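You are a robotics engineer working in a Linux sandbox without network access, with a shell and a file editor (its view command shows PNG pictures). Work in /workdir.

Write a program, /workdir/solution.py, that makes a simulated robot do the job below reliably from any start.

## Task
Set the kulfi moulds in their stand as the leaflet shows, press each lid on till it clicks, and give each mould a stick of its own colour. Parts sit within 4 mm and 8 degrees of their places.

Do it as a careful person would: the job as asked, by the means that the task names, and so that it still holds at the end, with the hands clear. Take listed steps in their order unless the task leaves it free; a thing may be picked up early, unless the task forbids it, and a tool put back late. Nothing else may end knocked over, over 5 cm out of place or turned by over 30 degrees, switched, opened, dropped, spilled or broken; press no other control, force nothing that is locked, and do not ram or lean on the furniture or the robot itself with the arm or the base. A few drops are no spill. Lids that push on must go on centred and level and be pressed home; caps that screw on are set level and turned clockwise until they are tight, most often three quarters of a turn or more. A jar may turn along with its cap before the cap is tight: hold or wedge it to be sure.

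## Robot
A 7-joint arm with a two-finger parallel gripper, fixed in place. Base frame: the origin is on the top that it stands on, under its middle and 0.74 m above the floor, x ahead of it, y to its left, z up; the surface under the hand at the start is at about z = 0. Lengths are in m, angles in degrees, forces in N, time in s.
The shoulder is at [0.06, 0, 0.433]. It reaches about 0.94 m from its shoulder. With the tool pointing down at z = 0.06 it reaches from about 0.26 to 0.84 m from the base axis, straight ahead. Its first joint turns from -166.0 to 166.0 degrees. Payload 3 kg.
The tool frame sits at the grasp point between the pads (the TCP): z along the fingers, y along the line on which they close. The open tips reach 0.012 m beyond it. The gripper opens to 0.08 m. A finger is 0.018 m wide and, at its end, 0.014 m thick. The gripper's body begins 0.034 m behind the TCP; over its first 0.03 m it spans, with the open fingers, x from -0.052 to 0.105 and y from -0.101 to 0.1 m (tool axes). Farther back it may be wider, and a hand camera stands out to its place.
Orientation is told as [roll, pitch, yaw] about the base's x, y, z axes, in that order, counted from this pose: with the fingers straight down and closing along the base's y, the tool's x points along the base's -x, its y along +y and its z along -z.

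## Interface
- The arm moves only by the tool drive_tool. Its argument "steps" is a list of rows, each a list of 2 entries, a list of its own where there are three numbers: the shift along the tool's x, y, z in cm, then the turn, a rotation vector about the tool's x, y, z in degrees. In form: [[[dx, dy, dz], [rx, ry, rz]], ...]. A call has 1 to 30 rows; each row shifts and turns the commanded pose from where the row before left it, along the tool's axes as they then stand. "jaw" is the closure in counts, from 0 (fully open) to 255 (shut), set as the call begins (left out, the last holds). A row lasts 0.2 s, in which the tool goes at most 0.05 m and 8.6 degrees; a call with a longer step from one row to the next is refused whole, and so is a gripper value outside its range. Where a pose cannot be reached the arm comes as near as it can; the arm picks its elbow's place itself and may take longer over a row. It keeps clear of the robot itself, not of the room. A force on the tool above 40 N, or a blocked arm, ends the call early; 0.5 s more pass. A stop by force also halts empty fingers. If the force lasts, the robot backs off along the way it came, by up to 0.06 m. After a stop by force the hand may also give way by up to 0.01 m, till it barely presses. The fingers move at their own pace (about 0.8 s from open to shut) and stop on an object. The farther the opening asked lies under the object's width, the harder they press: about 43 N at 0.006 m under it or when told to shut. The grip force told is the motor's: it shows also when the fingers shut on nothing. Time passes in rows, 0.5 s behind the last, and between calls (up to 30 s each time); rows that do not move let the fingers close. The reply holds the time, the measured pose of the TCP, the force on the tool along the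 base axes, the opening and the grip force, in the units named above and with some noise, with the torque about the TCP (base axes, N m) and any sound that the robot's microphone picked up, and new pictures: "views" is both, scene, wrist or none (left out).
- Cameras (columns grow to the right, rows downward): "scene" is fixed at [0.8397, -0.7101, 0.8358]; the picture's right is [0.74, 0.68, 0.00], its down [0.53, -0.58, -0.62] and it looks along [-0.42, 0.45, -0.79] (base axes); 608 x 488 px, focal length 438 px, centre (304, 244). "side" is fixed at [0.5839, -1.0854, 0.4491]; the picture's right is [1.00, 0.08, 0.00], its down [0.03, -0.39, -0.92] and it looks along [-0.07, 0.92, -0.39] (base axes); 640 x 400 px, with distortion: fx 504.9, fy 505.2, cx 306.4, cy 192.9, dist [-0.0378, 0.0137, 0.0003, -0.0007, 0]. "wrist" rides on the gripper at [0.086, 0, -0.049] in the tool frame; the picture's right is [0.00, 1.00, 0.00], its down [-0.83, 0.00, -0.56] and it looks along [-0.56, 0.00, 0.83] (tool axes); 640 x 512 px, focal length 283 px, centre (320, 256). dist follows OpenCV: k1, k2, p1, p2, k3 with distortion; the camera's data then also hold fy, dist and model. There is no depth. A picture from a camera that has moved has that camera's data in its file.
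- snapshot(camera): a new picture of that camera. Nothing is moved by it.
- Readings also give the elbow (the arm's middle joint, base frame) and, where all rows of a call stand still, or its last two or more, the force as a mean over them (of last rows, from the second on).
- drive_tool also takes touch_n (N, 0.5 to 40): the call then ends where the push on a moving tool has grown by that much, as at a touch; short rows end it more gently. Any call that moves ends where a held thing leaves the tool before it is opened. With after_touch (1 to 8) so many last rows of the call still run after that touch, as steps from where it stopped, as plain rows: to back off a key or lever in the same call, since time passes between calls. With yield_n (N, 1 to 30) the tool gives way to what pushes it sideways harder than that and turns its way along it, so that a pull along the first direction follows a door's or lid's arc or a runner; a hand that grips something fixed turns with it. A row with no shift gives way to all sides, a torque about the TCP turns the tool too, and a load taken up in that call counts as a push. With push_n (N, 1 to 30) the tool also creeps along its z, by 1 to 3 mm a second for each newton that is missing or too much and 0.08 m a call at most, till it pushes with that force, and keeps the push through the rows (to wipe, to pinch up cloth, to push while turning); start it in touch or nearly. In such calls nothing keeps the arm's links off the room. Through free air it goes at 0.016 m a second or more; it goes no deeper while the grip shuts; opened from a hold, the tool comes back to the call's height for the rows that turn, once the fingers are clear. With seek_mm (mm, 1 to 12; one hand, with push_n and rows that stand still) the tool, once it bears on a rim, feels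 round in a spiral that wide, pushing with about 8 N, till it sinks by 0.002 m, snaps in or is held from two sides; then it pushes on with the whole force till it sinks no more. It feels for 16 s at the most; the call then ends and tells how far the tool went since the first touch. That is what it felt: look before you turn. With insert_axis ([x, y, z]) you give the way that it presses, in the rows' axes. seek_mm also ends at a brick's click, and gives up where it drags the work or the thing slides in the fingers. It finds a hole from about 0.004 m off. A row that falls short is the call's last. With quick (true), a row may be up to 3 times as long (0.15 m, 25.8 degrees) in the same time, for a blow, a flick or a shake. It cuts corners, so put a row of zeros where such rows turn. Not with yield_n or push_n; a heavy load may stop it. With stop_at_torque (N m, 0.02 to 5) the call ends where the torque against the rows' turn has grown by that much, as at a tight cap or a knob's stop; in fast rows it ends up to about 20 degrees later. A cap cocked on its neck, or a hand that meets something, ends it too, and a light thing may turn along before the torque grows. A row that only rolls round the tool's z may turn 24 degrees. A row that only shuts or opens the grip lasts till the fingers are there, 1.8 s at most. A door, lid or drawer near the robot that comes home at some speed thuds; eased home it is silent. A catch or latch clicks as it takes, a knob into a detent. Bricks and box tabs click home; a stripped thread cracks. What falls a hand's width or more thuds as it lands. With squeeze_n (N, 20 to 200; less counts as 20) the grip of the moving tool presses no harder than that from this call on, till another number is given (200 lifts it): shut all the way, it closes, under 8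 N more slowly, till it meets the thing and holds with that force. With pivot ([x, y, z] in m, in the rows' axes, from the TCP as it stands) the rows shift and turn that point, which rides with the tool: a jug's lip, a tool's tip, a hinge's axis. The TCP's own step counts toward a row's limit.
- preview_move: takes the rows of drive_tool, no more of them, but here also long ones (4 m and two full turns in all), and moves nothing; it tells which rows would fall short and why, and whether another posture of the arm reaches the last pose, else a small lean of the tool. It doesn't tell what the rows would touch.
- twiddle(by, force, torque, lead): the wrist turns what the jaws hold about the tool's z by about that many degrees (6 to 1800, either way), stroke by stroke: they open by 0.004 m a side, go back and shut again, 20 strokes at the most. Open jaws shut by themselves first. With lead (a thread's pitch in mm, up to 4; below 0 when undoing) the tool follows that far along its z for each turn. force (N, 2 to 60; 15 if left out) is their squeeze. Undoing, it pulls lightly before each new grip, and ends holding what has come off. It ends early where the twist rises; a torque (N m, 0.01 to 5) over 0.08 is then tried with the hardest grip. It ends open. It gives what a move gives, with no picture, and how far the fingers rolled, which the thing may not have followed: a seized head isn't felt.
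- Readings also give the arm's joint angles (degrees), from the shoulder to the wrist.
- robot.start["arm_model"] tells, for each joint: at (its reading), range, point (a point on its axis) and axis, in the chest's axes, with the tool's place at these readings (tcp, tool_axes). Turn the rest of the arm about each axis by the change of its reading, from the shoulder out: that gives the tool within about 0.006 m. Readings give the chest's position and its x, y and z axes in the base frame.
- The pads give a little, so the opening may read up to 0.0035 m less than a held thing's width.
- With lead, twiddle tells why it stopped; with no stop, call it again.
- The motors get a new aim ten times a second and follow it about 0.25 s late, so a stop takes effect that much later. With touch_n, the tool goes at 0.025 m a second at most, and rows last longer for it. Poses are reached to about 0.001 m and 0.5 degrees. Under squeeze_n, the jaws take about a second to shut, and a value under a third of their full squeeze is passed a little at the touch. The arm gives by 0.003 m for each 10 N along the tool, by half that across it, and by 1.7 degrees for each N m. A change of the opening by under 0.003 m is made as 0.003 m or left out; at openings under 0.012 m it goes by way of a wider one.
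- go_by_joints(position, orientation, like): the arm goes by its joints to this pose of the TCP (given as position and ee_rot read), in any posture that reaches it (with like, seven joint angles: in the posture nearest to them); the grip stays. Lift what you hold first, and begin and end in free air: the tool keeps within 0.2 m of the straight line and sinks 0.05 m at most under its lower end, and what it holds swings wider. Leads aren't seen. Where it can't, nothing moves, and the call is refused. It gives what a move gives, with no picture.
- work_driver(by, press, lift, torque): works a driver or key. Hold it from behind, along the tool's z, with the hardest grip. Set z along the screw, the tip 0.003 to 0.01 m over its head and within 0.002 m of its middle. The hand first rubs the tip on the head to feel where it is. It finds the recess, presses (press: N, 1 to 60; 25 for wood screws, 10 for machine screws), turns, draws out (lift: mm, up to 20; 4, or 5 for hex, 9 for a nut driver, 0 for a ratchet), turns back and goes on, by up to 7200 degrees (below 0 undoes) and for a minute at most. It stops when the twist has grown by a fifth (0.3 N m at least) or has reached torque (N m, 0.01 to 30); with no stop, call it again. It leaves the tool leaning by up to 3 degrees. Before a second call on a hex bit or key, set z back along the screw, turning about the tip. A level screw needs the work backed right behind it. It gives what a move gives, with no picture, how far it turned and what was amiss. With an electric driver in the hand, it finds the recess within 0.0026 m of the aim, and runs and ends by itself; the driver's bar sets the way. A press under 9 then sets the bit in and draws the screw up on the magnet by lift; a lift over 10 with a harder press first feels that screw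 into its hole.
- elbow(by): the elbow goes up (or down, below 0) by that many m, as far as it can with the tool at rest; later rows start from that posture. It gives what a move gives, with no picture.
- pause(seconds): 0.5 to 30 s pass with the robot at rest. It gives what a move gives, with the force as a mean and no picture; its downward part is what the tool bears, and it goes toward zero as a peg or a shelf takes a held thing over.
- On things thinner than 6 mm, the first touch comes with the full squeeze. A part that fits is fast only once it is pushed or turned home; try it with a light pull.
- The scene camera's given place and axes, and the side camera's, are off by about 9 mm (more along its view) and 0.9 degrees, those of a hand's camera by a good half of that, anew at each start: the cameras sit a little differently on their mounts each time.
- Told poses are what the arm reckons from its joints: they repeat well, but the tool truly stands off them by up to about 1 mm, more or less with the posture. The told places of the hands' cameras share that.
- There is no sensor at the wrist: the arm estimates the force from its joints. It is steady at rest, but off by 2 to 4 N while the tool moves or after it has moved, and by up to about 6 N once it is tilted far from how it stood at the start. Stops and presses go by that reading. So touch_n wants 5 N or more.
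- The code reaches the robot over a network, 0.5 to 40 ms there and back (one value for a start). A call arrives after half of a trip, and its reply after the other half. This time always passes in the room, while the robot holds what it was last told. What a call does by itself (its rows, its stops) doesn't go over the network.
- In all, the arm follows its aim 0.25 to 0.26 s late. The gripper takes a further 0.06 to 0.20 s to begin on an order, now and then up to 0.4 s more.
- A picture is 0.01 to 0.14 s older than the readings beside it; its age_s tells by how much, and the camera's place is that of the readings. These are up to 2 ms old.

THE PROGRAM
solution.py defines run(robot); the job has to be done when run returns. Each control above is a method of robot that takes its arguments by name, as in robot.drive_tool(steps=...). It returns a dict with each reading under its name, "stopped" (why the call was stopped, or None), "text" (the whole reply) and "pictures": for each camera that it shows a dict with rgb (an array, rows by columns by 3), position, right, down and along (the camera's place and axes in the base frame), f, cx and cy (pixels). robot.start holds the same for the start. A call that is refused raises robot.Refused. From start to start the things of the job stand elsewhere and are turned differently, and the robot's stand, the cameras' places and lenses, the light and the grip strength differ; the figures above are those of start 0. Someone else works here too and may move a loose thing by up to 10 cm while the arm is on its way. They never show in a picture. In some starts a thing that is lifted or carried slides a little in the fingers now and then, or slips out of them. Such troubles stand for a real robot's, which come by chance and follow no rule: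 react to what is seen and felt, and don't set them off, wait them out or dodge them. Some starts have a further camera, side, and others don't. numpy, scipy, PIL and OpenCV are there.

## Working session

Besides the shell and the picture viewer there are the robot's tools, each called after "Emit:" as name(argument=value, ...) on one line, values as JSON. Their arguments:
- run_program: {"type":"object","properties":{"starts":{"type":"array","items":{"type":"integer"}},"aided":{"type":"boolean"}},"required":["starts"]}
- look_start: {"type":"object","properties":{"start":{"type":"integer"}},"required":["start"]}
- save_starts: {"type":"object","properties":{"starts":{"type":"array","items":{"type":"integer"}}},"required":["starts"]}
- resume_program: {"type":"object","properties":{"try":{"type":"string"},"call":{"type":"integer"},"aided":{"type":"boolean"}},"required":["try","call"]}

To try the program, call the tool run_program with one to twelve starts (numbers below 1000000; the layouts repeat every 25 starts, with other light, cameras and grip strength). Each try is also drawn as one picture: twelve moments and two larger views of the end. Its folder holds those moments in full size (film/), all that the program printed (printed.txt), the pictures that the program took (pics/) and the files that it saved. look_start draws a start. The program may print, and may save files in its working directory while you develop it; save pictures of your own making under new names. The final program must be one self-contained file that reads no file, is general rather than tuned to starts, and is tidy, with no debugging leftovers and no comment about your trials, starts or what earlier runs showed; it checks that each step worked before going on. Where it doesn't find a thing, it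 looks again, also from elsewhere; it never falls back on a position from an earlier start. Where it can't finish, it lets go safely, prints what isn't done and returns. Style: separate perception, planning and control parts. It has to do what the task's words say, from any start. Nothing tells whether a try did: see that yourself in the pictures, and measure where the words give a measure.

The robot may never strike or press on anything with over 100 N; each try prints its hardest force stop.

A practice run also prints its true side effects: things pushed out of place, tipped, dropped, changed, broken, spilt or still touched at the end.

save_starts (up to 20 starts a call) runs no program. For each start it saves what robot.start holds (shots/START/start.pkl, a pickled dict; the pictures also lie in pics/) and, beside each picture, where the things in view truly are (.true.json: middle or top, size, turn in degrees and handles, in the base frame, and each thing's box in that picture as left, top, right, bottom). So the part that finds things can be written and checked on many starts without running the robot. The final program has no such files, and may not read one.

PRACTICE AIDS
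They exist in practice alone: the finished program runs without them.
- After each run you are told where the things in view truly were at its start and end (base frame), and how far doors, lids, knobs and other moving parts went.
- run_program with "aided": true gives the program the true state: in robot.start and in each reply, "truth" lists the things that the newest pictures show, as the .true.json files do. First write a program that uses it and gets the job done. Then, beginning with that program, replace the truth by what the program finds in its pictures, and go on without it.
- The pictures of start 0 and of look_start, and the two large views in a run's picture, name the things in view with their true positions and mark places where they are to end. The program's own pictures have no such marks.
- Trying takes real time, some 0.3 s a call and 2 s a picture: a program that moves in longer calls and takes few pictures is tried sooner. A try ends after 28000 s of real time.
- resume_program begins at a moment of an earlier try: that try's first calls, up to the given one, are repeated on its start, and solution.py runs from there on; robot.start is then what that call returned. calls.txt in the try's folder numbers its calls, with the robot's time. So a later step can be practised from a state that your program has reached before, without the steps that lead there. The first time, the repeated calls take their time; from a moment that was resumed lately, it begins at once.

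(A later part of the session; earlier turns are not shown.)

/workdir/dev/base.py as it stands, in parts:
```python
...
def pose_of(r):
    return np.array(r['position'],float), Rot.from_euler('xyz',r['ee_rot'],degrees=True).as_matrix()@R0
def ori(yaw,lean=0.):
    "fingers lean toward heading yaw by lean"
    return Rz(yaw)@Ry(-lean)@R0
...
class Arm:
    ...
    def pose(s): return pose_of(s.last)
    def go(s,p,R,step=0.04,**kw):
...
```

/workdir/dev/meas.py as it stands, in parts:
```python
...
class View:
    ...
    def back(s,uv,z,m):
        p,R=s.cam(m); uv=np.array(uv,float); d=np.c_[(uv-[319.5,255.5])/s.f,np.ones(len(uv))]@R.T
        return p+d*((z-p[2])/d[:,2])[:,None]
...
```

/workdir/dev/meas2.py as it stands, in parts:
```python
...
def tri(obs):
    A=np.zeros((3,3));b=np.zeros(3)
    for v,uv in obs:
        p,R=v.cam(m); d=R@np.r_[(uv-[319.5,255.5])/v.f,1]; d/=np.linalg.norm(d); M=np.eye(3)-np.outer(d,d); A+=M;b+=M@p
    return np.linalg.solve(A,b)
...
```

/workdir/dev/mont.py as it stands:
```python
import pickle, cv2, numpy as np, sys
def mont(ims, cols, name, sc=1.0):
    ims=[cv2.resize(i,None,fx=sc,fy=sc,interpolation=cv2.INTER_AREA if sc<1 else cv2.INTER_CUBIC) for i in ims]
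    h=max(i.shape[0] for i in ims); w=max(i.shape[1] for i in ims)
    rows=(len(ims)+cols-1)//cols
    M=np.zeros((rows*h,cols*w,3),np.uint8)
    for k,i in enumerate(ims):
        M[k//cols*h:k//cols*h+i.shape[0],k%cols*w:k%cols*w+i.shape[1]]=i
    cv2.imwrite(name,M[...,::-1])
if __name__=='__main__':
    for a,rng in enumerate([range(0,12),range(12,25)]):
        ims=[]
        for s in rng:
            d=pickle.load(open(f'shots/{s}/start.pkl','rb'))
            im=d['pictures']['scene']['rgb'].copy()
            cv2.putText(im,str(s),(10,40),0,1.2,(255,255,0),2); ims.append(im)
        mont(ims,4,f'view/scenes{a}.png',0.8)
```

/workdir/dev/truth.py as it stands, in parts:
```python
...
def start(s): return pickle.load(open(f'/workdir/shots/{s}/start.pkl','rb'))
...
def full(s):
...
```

```bash
cd /workdir; (cd dev; python3 -c "
from truth import *
F=full(17)
for k in('lid','mould','stick'): print(k,[np.round(e[1],3).tolist() for e in F[k]])
print(start(17)['pictures']['side']['position'],start(17)['pictures']['side']['along'])
"); cat > dev/ex3.py <<'E'
def run(robot):
    a=Arm(robot); out={}
    def pr(t,r): print(t,r['position'],r['ee_rot'],r['force'],r['joint angles'],r['stopped'])
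    p,R=a.pose(); pr('up',a.go([p[0],p[1],.36],R))
    pr('mid',a.go([.35,0,.36],ori(0)))
    for i in range(3): a.last=robot.drive_tool(steps=[[[0,0,0],[0,0,0]]]); pr('zero',a.last)
    for i in range(3): pr('again',a.go([.35,0,.36],ori(0)))
    for i in range(4): a.last=robot.drive_tool(steps=[[[0.03,0,0],[0,0,0]]]); pr('x.3',a.last)
    for i in range(4): a.last=robot.drive_tool(steps=[[[-0.03,0,0],[0,0,0]]]); pr('x-.3',a.last)
    for i in range(4): a.last=robot.drive_tool(steps=[[[0,0,0],[0.2,0,0]]]); pr('rx.2',a.last)
    for i in range(4): a.last=robot.drive_tool(steps=[[[0,0,0],[-0.2,0,0]]]); pr('rx-.2',a.last)
    out['plate']=[]
    for P,y,l in (([.30,0,.30],180,0),([.30,.1,.24],180,0),([.30,-.1,.24],180,0),([.30,0,.18],180,10)):
        if not out['plate']: a.go([.35,0,.36],ori(90))
        r=a.go(P,ori(y,l),views='wrist'); pr('plate',r); out['plate'].append(r)
    a.go([.35,0,.3],ori(180))
    print(robot.preview_move(steps=[[[-15,0,27],[0,0,0]]])['text'])
    print({k:v for k,v in robot.preview_move(steps=[[[-5,0,10],[0,0,0]]]).items() if k!='truth'})
    a.go([.35,0,.36],ori(90))
    s=robot.start['pictures']['side']; d=-s['along']*[1,1,0]; d/=np.linalg.norm(d); az=np.degrees(np.arctan2(d[1],d[0]))
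    P=s['position']+s['along']*.5; P[:2]*=min(1,.76/np.hypot(*P[:2])); P[2]=.2; print(P,az)
    a.go([P[0],P[1],.36],ori(az-90)); out['hand']=[]
    for y,j in ((-90,0),(-45,0),(0,0),(0,255),(45,255),(90,255)):
        r=a.go(P,ori(az+y),jaw=j); r=a.last=robot.pause(seconds=1); pr('hand',r); r['pictures']=robot.snapshot(camera='side')['pictures']; out['hand'].append(r)
    out['shut']=a.go(P,ori(az+90),views='wrist')
    pickle.dump(out,open('out.pkl','wb'))
E
cat dev/base.py dev/ex3.py > solution.py
```

```text
lid [[0.62, 0.374], [0.568, 0.316], [0.672, 0.432], [0.227, -0.001], [0.18, -0.063], [0.274, 0.062]]
mould [[0.672, 0.327], [0.62, 0.269], [0.724, 0.385], [0.283, -0.043], [0.236, -0.105], [0.33, 0.02]]
stick [[0.666, 0.227], [0.77, 0.344], [0.717, 0.287], [0.284, -0.142], [0.38, -0.018], [0.333, -0.08]]
[0.6178 0.9884 0.3121] [-0.1365 -0.9662 -0.2188]
```

Emit:
run_program(starts=[17])

```text
start 17: the program ran to its end; ended at 55 s after 53 calls; force stops 0; side effects: none; picture: runs/006_start17/film.png
truly, at the start (base frame, m): kulfi stand middle [0.434, 0.173, 0.024], turned -137.0 degrees; yellow kulfi mould middle [0.672, 0.327, 0.046], turned -132.0 degrees; yellow kulfi stick middle [0.666, 0.227, 0.06], turned -132.0 degrees; green kulfi mould middle [0.62, 0.269, 0.046], turned -132.0 degrees; green kulfi stick middle [0.77, 0.344, 0.06], turned -132.0 degrees; pink kulfi mould middle [0.724, 0.385, 0.046], turned -132.0 degrees; pink kulfi stick middle [0.717, 0.287, 0.06], turned -132.0 degrees; pink kulfi mould middle [0.283, -0.043, 0.046], turned -127.0 degrees; pink kulfi stick middle [0.284, -0.142, 0.06], turned -127.0 degrees; green kulfi mould middle [0.236, -0.105, 0.046], turned -127.0 degrees; green kulfi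 stick middle [0.38, -0.018, 0.06], turned -127.0 degrees; yellow kulfi mould middle [0.33, 0.02, 0.046], turned -127.0 degrees; yellow kulfi stick middle [0.333, -0.08, 0.06], turned -127.0 degrees; mould lid middle [0.671, 0.432, 0.016], turned -132.0 degrees; mould lid middle [0.62, 0.374, 0.016], turned -132.0 degrees; mould lid middle [0.568, 0.315, 0.016], turned -132.0 degrees
truly, at the end (base frame, m): kulfi stand middle [0.434, 0.173, 0.024], turned -137.0 degrees; yellow kulfi mould middle [0.672, 0.327, 0.046], turned -132.0 degrees; yellow kulfi stick middle [0.666, 0.227, 0.06], turned -132.0 degrees; green kulfi mould middle [0.62, 0.269, 0.046], turned -132.0 degrees; green kulfi stick middle [0.77, 0.344, 0.06], turned -132.0 degrees; pink kulfi mould middle [0.724, 0.385, 0.046], turned -132.0 degrees; pink kulfi stick middle [0.717, 0.287, 0.06], turned -132.0 degrees; pink kulfi mould middle [0.283, -0.043, 0.046], turned -127.0 degrees; pink kulfi stick middle [0.284, -0.142, 0.06], turned -127.0 degrees; green kulfi mould middle [0.236, -0.105, 0.046], turned -127.0 degrees; green kulfi stick middle [0.38, -0.018, 0.06], turned -127.0 degrees; yellow kulfi mould middle [0.33, 0.02, 0.046], turned -127.0 degrees; yellow kulfi stick middle [0.333, -0.08, 0.06], turned -127.0 degrees; mould lid middle [0.671, 0.432, 0.016], turned -132.0 degrees; mould lid middle [0.62, 0.374, 0.016], turned -132.0 degrees; mould lid middle [0.568, 0.315, 0.016], turned -132.0 degrees
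04, 0.3593] [-0.4, 0.1, 0.2] [-1.1, -1.2, 0.5] [-13.4, -45.3, 15.0, 168.6, 12.3, 56.4, -9.8] None
rx.2 [0.3494, -0.0003, 0.3592] [-0.9, 0.0, 0.2] [-0.5, -1.6, -0.3] [-13.4, -45.4, 15.4, 168.6, 12.1, 56.3, -9.5] None
rx-.2 [0.3494, -0.0003, 0.3592] [-0.9, 0.0, 0.2] [-0.5, -1.6, 0.0] [-13.4, -45.4, 15.4, 168.6, 12.1, 56.3, -9.5] None
rx-.2 [0.3494, -0.0005, 0.3592] [-0.4, 0.1, 0.2] [-1.2, -1.5, 1.0] [-13.3, -45.3, 15.0, 168.6, 12.3, 56.4, -9.8] None
rx-.2 [0.3494, -0.0005, 0.3592] [-0.4, 0.1, 0.2] [-1.3, -1.4, 1.2] [-13.3, -45.3, 15.0, 168.6, 12.3, 56.3, -9.8] None
rx-.2 [0.3494, -0.0005, 0.3592] [-0.4, 0.1, 0.2] [-1.1, -1.3, 1.3] [-13.3, -45.3, 15.0, 168.6, 12.3, 56.3, -9.8] None
plate [0.3086, 0.0006, 0.3104] [-0.2, -0.2, 164.8] [0.5, -1.0, 0.6] [50.7, -81.2, -62.9, 173.7, -62.0, 84.1, -119.8] None
plate [0.3086, 0.0004, 0.3106] [-0.1, -0.2, 164.7] [0.6, -0.8, 0.6] [50.6, -81.1, -62.9, 173.7, -61.9, 84.0, -119.7] None
plate [0.3086, 0.0004, 0.3106] [-0.1, -0.2, 164.7] [0.5, -0.9, 0.6] [50.6, -81.1, -62.9, 173.7, -61.9, 84.0, -119.7] None
plate [0.3086, 0.0004, 0.3106] [-0.1, -0.2, 164.7] [0.6, -0.9, 0.6] [50.6, -81.1, -62.9, 173.7, -61.9, 84.0, -119.7] None
would fall short: row 1 (row 1: the arm would meet the robot's body; short by 0.276 m and 0.0 degrees; no clear posture reaches the last pose from here; it does with the tool turned by [15.0, 0.0, 0.0] degrees about the base axes)
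{'stopped': None, 'text': "would fall short: row 1 (row 1: the arm would meet the robot's body; short by 0.071 m and 0.0 degrees; another posture of the arm reaches the last pose)", 'would fall short': "row 1 (row 1: the arm would meet the robot's body; short by 0.071 m and 0.0 degrees; another posture of the arm reaches the last pose)", 'pictures': {}}
[0.54955 0.5053  0.2    ] 81.95874883924603
hand [0.55, 0.5069, 0.1989] [0.1, -0.1, -8.0] [-1.8, -1.4, 0.7] [77.0, 52.6, -39.7, 86.9, 38.5, 54.6, 33.6] None
hand [0.5494, 0.5056, 0.2004] [0.0, 0.1, 37.1] [-1.7, -0.8, -0.4] [72.0, 49.2, -32.5, 87.8, 31.0, 52.3, -8.0] None
hand [0.5497, 0.5051, 0.1992] [-0.1, -0.2, 81.8] [-0.7, 0.3, -0.6] [67.1, 47.0, -26.1, 88.6, 24.8, 50.0, -49.6] None
hand [0.5497, 0.5048, 0.2006] [-0.1, -0.1, 81.8] [0.1, -1.2, 0.4] [67.1, 46.9, -26.1, 88.6, 24.7, 50.1, -49.5] None
hand [0.5494, 0.505, 0.2004] [-0.1, 0.1, 127.1] [-1.2, -0.9, 0.1] [60.7, 45.0, -18.0, 88.9, 16.8, 48.7, -90.5] None
hand [0.5501, 0.5059, 0.1993] [0.3, -0.1, 172.1] [-0.7, -1.5, 0.0] [53.9, 44.2, -9.7, 88.5, 8.9, 48.3, -131.1] None
```

```bash
cd /workdir; head -18 runs/006_start17/printed.txt; python3 - <<'E'
import sys,pickle; sys.path.insert(0,'/workdir/dev')
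from mont import mont
o=pickle.load(open(f'/workdir/runs/006_start17/out.pkl','rb'))
print(o['plate'][0]['text'])
ims=[r['pictures']['side']['rgb'][0:300,170:480] for r in o['hand']]
mont(ims,3,'/workdir/view/a.png',2)
mont([o['plate'][0]['pictures']['wrist']['rgb'],o['shut']['pictures']['wrist']['rgb']],2,'/workdir/view/b.png',1)
E
```

```text
up [0.4192, -0.2427, 0.3603] [-0.1, 0.1, -0.1] [-0.9, -1.2, -0.2] [-33.0, -14.1, -1.0, 145.5, -0.5, 48.6, -33.6] None
mid [0.3493, -0.0002, 0.359] [-0.3, 0.1, -0.1] [0.3, -1.7, 1.6] [-13.4, -45.4, 15.1, 168.6, 12.5, 56.4, -9.6] None
zero [0.3496, -0.0003, 0.3591] [-0.2, 0.1, -0.1] [0.2, -1.7, 1.4] [-13.4, -45.3, 15.0, 168.6, 12.5, 56.5, -9.7] None
zero [0.3496, -0.0003, 0.3591] [-0.2, 0.1, -0.1] [0.3, -1.6, 1.5] [-13.4, -45.3, 15.0, 168.6, 12.5, 56.5, -9.7] None
zero [0.3496, -0.0003, 0.3591] [-0.2, 0.1, -0.1] [0.3, -1.7, 1.5] [-13.4, -45.3, 15.0, 168.6, 12.5, 56.5, -9.7] None
again [0.3506, 0.0008, 0.3607] [0.2, 0.1, 0.3] [1.5, -1.7, 0.2] [-13.2, -45.1, 14.8, 168.3, 12.7, 56.6, -10.1] None
again [0.3497, -0.0003, 0.3604] [0.1, 0.0, -0.3] [1.3, -1.5, 1.7] [-13.4, -45.4, 14.8, 168.5, 12.7, 56.7, -9.7] None
again [0.3494, -0.0006, 0.3593] [0.1, 0.1, 0.2] [-0.8, -1.7, 2.5] [-13.3, -45.2, 14.7, 168.6, 12.6, 56.4, -10.2] None
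x.3 [0.3495, -0.0006, 0.3595] [0.1, 0.1, 0.2] [-0.7, -1.6, 2.4] [-13.3, -45.3, 14.7, 168.6, 12.6, 56.4, -10.2] None
x.3 [0.3495, -0.0006, 0.3594] [0.1, 0.1, 0.2] [-0.6, -1.5, 2.4] [-13.3, -45.3, 14.7, 168.6, 12.6, 56.4, -10.2] None
x.3 [0.3495, -0.0006, 0.3594] [0.1, 0.1, 0.2] [-0.8, -1.7, 2.5] [-13.3, -45.3, 14.7, 168.6, 12.6, 56.4, -10.2] None
x.3 [0.3483, -0.0005, 0.3594] [0.1, 0.0, 0.2] [-0.2, -1.6, 0.6] [-13.3, -45.5, 14.6, 168.7, 12.6, 56.6, -10.2] None
x-.3 [0.3484, -0.0005, 0.3594] [0.1, 0.1, 0.2] [-0.2, -1.5, 0.7] [-13.3, -45.5, 14.6, 168.7, 12.6, 56.6, -10.2] None
x-.3 [0.3495, -0.0005, 0.3593] [0.1, 0.1, 0.2] [0.1, -0.5, 1.5] [-13.3, -45.2, 14.6, 168.6, 12.6, 56.4, -10.2] None
x-.3 [0.3494, -0.0005, 0.3593] [0.1, 0.1, 0.2] [0.1, -0.5, 1.3] [-13.3, -45.2, 14.6, 168.6, 12.6, 56.4, -10.2] None
x-.3 [0.3494, -0.0005, 0.3593] [0.1, 0.1, 0.2] [0.2, -0.6, 1.4] [-13.3, -45.2, 14.6, 168.6, 12.6, 56.4, -10.2] None
rx.2 [0.3494, -0.0005, 0.3593] [-0.4, 0.0, 0.2] [-1.0, -1.2, 0.6] [-13.4, -45.3, 15.0, 168.6, 12.3, 56.4, -9.8] None
rx.2 [0.3494, -0.0004, 0.3593] [-0.4, 0.0, 0.2] [-1.1, -1.0, 0.6] [-13.4, -45.3, 15.0, 168.6, 12.3, 56.4, -9.8] None
time_s: 24.8
position: [0.3086, 0.0006, 0.3104]
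ee_rot: [-0.2, -0.2, 164.8]
force: [0.5, -1.0, 0.6]
ft_torque: [0.13, -0.09, 0.05]
width: 0.08
grasp_force: 0.1
joint angles: [50.7, -81.2, -62.9, 173.7, -62.0, 84.1, -119.8]
elbow: [-0.077, -0.284, 0.518]
out of reach, approached as far as the arm can: row 11 (row 11: the arm would meet the robot's body; short by 0.007 m and 7.0 degrees)
joints allow a turn about the tool's z of: [240.0, 0.0]
chest position: [-0.0, 0.0, 0.4328]
chest axes: [[1.0, 0.0001, 0.0], [-0.0001, 1.0, 0.0], [0.0, 0.0, 1.0]]
```

View /workdir/view/a.png

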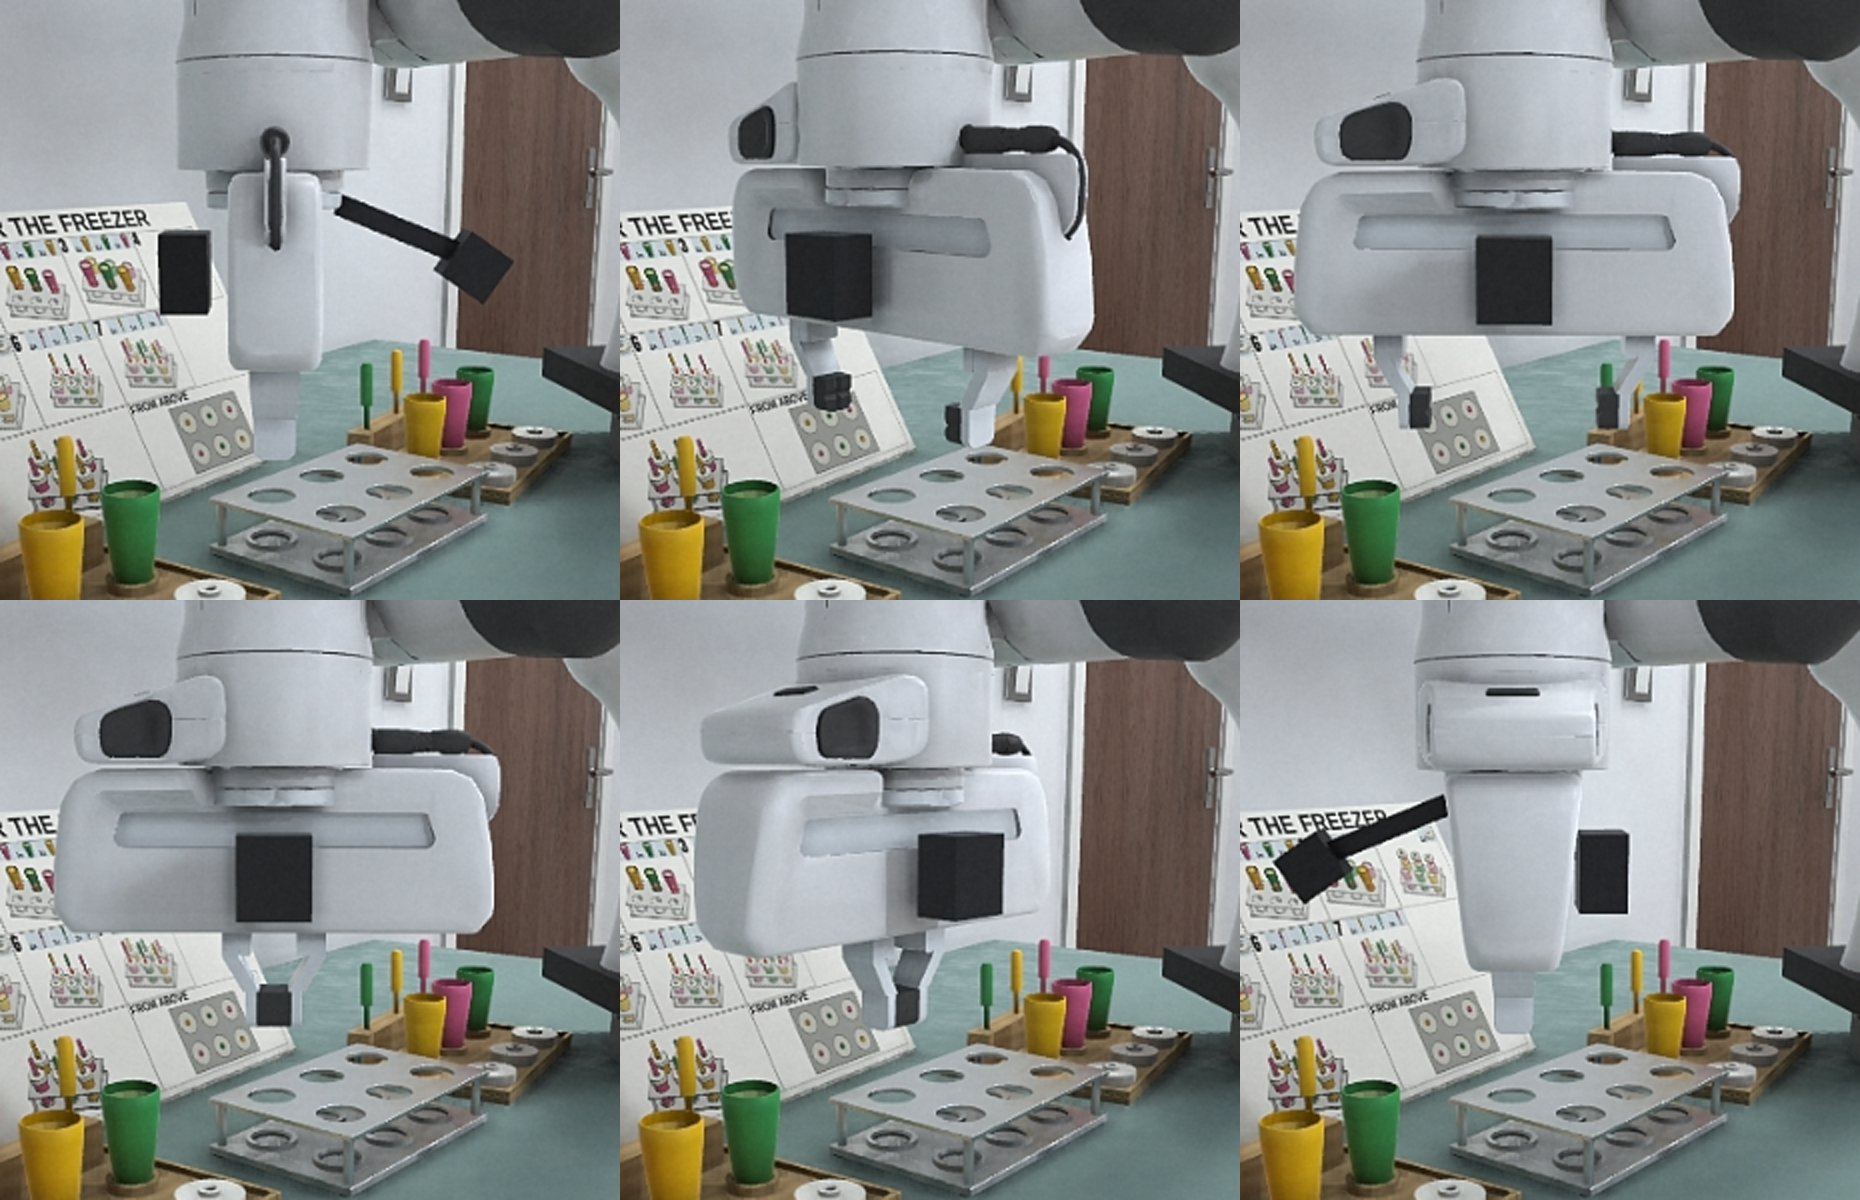

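View /workdir/view/b.png

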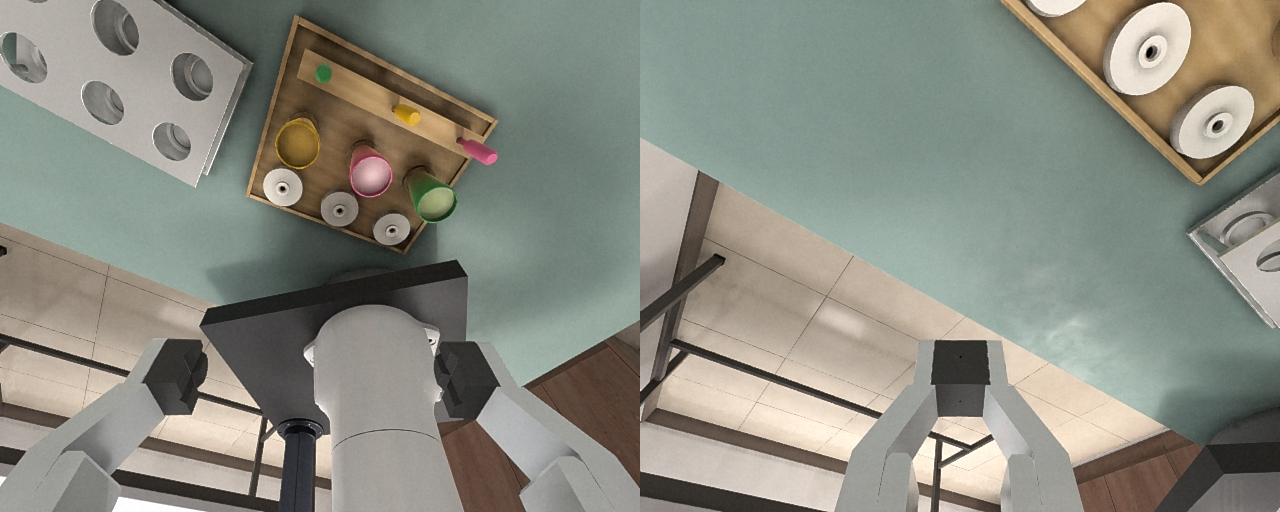

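```bash
cd /workdir/dev; cat > kin0.py <<'E'
import numpy as np
SHOULDER = np.array([0.06, 0.0, 0.433])
UPPER, FORE, CRANK, WRIST_SIDE, WRIST_LENGTH = 0.316, 0.384, 0.0825, 0.088, 0.207
LOW=np.array([-164,-99,-164,6,-164,-33,-209.]); HIGH=np.array([164,99,164,174,164,179,119.])
def dot(a,b): return (a*b).sum(-1)
def postures(p,R):
    q7=np.radians(np.tile(np.arange(-208.,119,2),2)); branch=np.repeat([1.,-1.],len(q7)//2)
    z=R[:,2]; e=np.outer(-np.cos(q7),R[:,0])+np.outer(np.sin(q7),R[:,1])
    D=p-WRIST_LENGTH*z-WRIST_SIDE*e-SHOULDER
    l1,l2=np.hypot(UPPER,CRANK),np.hypot(FORE,CRANK)
    with np.errstate(invalid='ignore'):
        q4=np.arccos((dot(D,D)-l1**2-l2**2)/(2*l1*l2))+np.arctan(CRANK/UPPER)+np.arctan(CRANK/FORE)
        c,s=np.cos(q4),np.sin(q4)
        Da=UPPER*c+CRANK*s+FORE; Db=-UPPER*s+CRANK*c-CRANK
        q6=np.arctan2(dot(e,D),D@z)+branch*np.arccos(Da/np.hypot(dot(e,D),D@z))
    a=np.outer(np.cos(q6),z)+np.sin(q6)[:,None]*e
    b2=(D-Da[:,None]*a)/Db[:,None]
    u=c[:,None]*a-s[:,None]*b2; b=s[:,None]*a+c[:,None]*b2
    m=np.cross(a,b2); n=np.cross(e,z)
    q5=np.arctan2(dot(np.cross(a,m),n),dot(m,n))
    sg=np.where(dot(u[:,:2],b[:,:2])*u[:,2]<0,-1.,1.)
    q2=sg*np.arccos(np.clip(u[:,2],-1,1)); q1=np.arctan2(sg*u[:,1],sg*u[:,0])
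    b0=np.c_[np.cos(q2)*np.cos(q1),np.cos(q2)*np.sin(q1),-np.sin(q2)]
    q3=np.arctan2(dot(np.cross(u,b0),b),dot(b0,b))
    Q=np.degrees(np.c_[q1,q2,q3,q4,q5,q6,q7]); ok=((Q>LOW)&(Q<HIGH)).all(1)
    return Q[ok],(SHOULDER+UPPER*u+CRANK*b)[ok],(D+SHOULDER)[ok],m[ok]
E
cat > meas3.py <<'E'
from meas import *
from meas2 import tri, disp, x, m, g, Rs, cs
from kin0 import *
o=pickle.load(open(f'/workdir/runs/006_start17/out.pkl','rb'))
for r in o['hand'][:2]+o['plate'][:1]:
    Q,E,W,M=postures(*pose_of(r)); k=abs(Q-r['joint angles']).max(1).argmin(); print(Q[k].round(1),r['joint angles'],E[k],r['elbow'])
v=View(o['plate'][0]); z=np.zeros(6)
print(v.back([(200,324),(467,277)],.1,z)); 
for h in (.07,.075,.08): print(v.back([(205,310),(458,261)],h,z))
print(v.back([(282,186),(339,209),(391,229)],.02,z))
# easel corners
o=pickle.load(open(f'/workdir/runs/004_start0/out.pkl','rb')); W=[View(d) for d in o[:6]]
f=lambda X,Y: np.array([639-X%640,511-Y%512],float)
pts={'bl':[(0,195,201),(1,803,353),(2,1466,441),(3,38,958),(4,837,843),(5,1340,841)],'br':[(0,433,252),(1,1120,435),(4,1277,931),(5,1722,929)],
'tl':[(2,1520,188),(3,119,703),(4,877,602)],'tr':[(1,1159,168),(2,1917,196),(3,470,706),(5,1753,587)],
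'd0':[(1,1000,353),(2,1746,438),(3,287,955),(4,1097,828),(5,1569,827)],'d2':[(1,1057,365),(2,1834,457),(3,364,974),(4,1177,840),(5,1638,839)],'d3':[(1,996,379),(2,1746,481),(3,280,999),(4,1094,864),(5,1564,862)],'d5':[(1,1052,393),(4,1174,878),(5,1633,876)],
'p0':[(1,985,336),(2,1726,412),(3,271,928),(4,1078,807),(5,1550,808)],'p1':[(1,1075,353),(2,1861,439),(3,389,955),(4,1202,823),(5,1660,822)],'p2':[(1,1067,411),(4,1199,902),(5,1652,900)],'p3':[(1,979,387),(4,1072,880),(5,1543,880)]}
P={k:(tri([(W[i],f(X,Y)) for i,X,Y in ob])-cs)@Rs for k,ob in pts.items()}
ex=(P['br']-P['bl']); print(np.linalg.norm(ex)); ex/=np.linalg.norm(ex); ey=(P['tl']-P['bl']+P['tr']-P['br']); ey-=ex*(ey@ex); print(np.linalg.norm(ey)/2); ey/=np.linalg.norm(ey); print('slope',np.degrees(np.arcsin(ey[2])))
for k in P: d=P[k]-(P['bl']+P['br'])/2; print(k,P[k],np.array([d@ex,d@ey,d@np.cross(ex,ey)]))
E
python3 meas3.py
```

```text
[ 76.5  52.2 -39.   87.   37.7  54.3  34. ] [77.0, 52.6, -39.7, 86.9, 38.5, 54.6, 33.6] [0.1778 0.269  0.5759] [0.176, 0.2699, 0.5751]
[ 72.   49.3 -32.6  87.7  31.1  52.4  -8. ] [72.0, 49.2, -32.5, 87.8, 31.0, 52.3, -8.0] [0.1903 0.2571 0.5866] [0.1901, 0.257, 0.5871]
[  50.4  -80.9  -62.8  173.7  -61.8   83.8 -120. ] [50.7, -81.2, -62.9, 173.7, -62.0, 84.1, -119.8] [-0.0784 -0.2827  0.5201] [-0.077, -0.284, 0.518]
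[[ 0.1552  0.2079  0.1   ]
 [ 0.1462 -0.1331  0.1   ]]
[[ 0.1522  0.2133  0.07  ]
 [ 0.1474 -0.1346  0.07  ]]
[[ 0.1564  0.2092  0.075 ]
 [ 0.1516 -0.1327  0.075 ]]
[[ 0.1605  0.2052  0.08  ]
 [ 0.1558 -0.1307  0.08  ]]
[[ 0.2809  0.0573  0.02  ]
 [ 0.232  -0.0041  0.02  ]
 [ 0.1845 -0.0658  0.02  ]]
0.42247524874725834
0.3000466388042576
slope 60.5246697711315
bl [-0.2225  0.2895  0.0015] [-0.2112 -0.      0.    ]
br [0.1838 0.1738 0.0039] [ 0.2112 -0.      0.    ]
tl [-0.1809  0.4309  0.2636] [-0.2085  0.3007  0.0006]
tr [0.2224 0.3166 0.2642] [ 0.2108  0.2994 -0.0006]
d0 [0.0538 0.2425 0.0568] [ 0.0677  0.0618 -0.0001]
d2 [0.1182 0.2242 0.0573] [ 0.1346  0.0619 -0.0001]
d3 [0.0492 0.226  0.0286] [0.0677 0.0288 0.0009]
d5 [0.1128 0.2072 0.0293] [0.134  0.0287 0.0017]
p0 [0.037  0.2536 0.0736] [0.0486 0.0795 0.0029]
p1 [0.1373 0.2265 0.0742] [0.1525 0.0802 0.0017]
p2 [0.1282 0.1927 0.0167] [0.1527 0.0129 0.0039]
p3 [0.0294 0.2239 0.0111] [ 0.0491  0.01   -0.0012]
```

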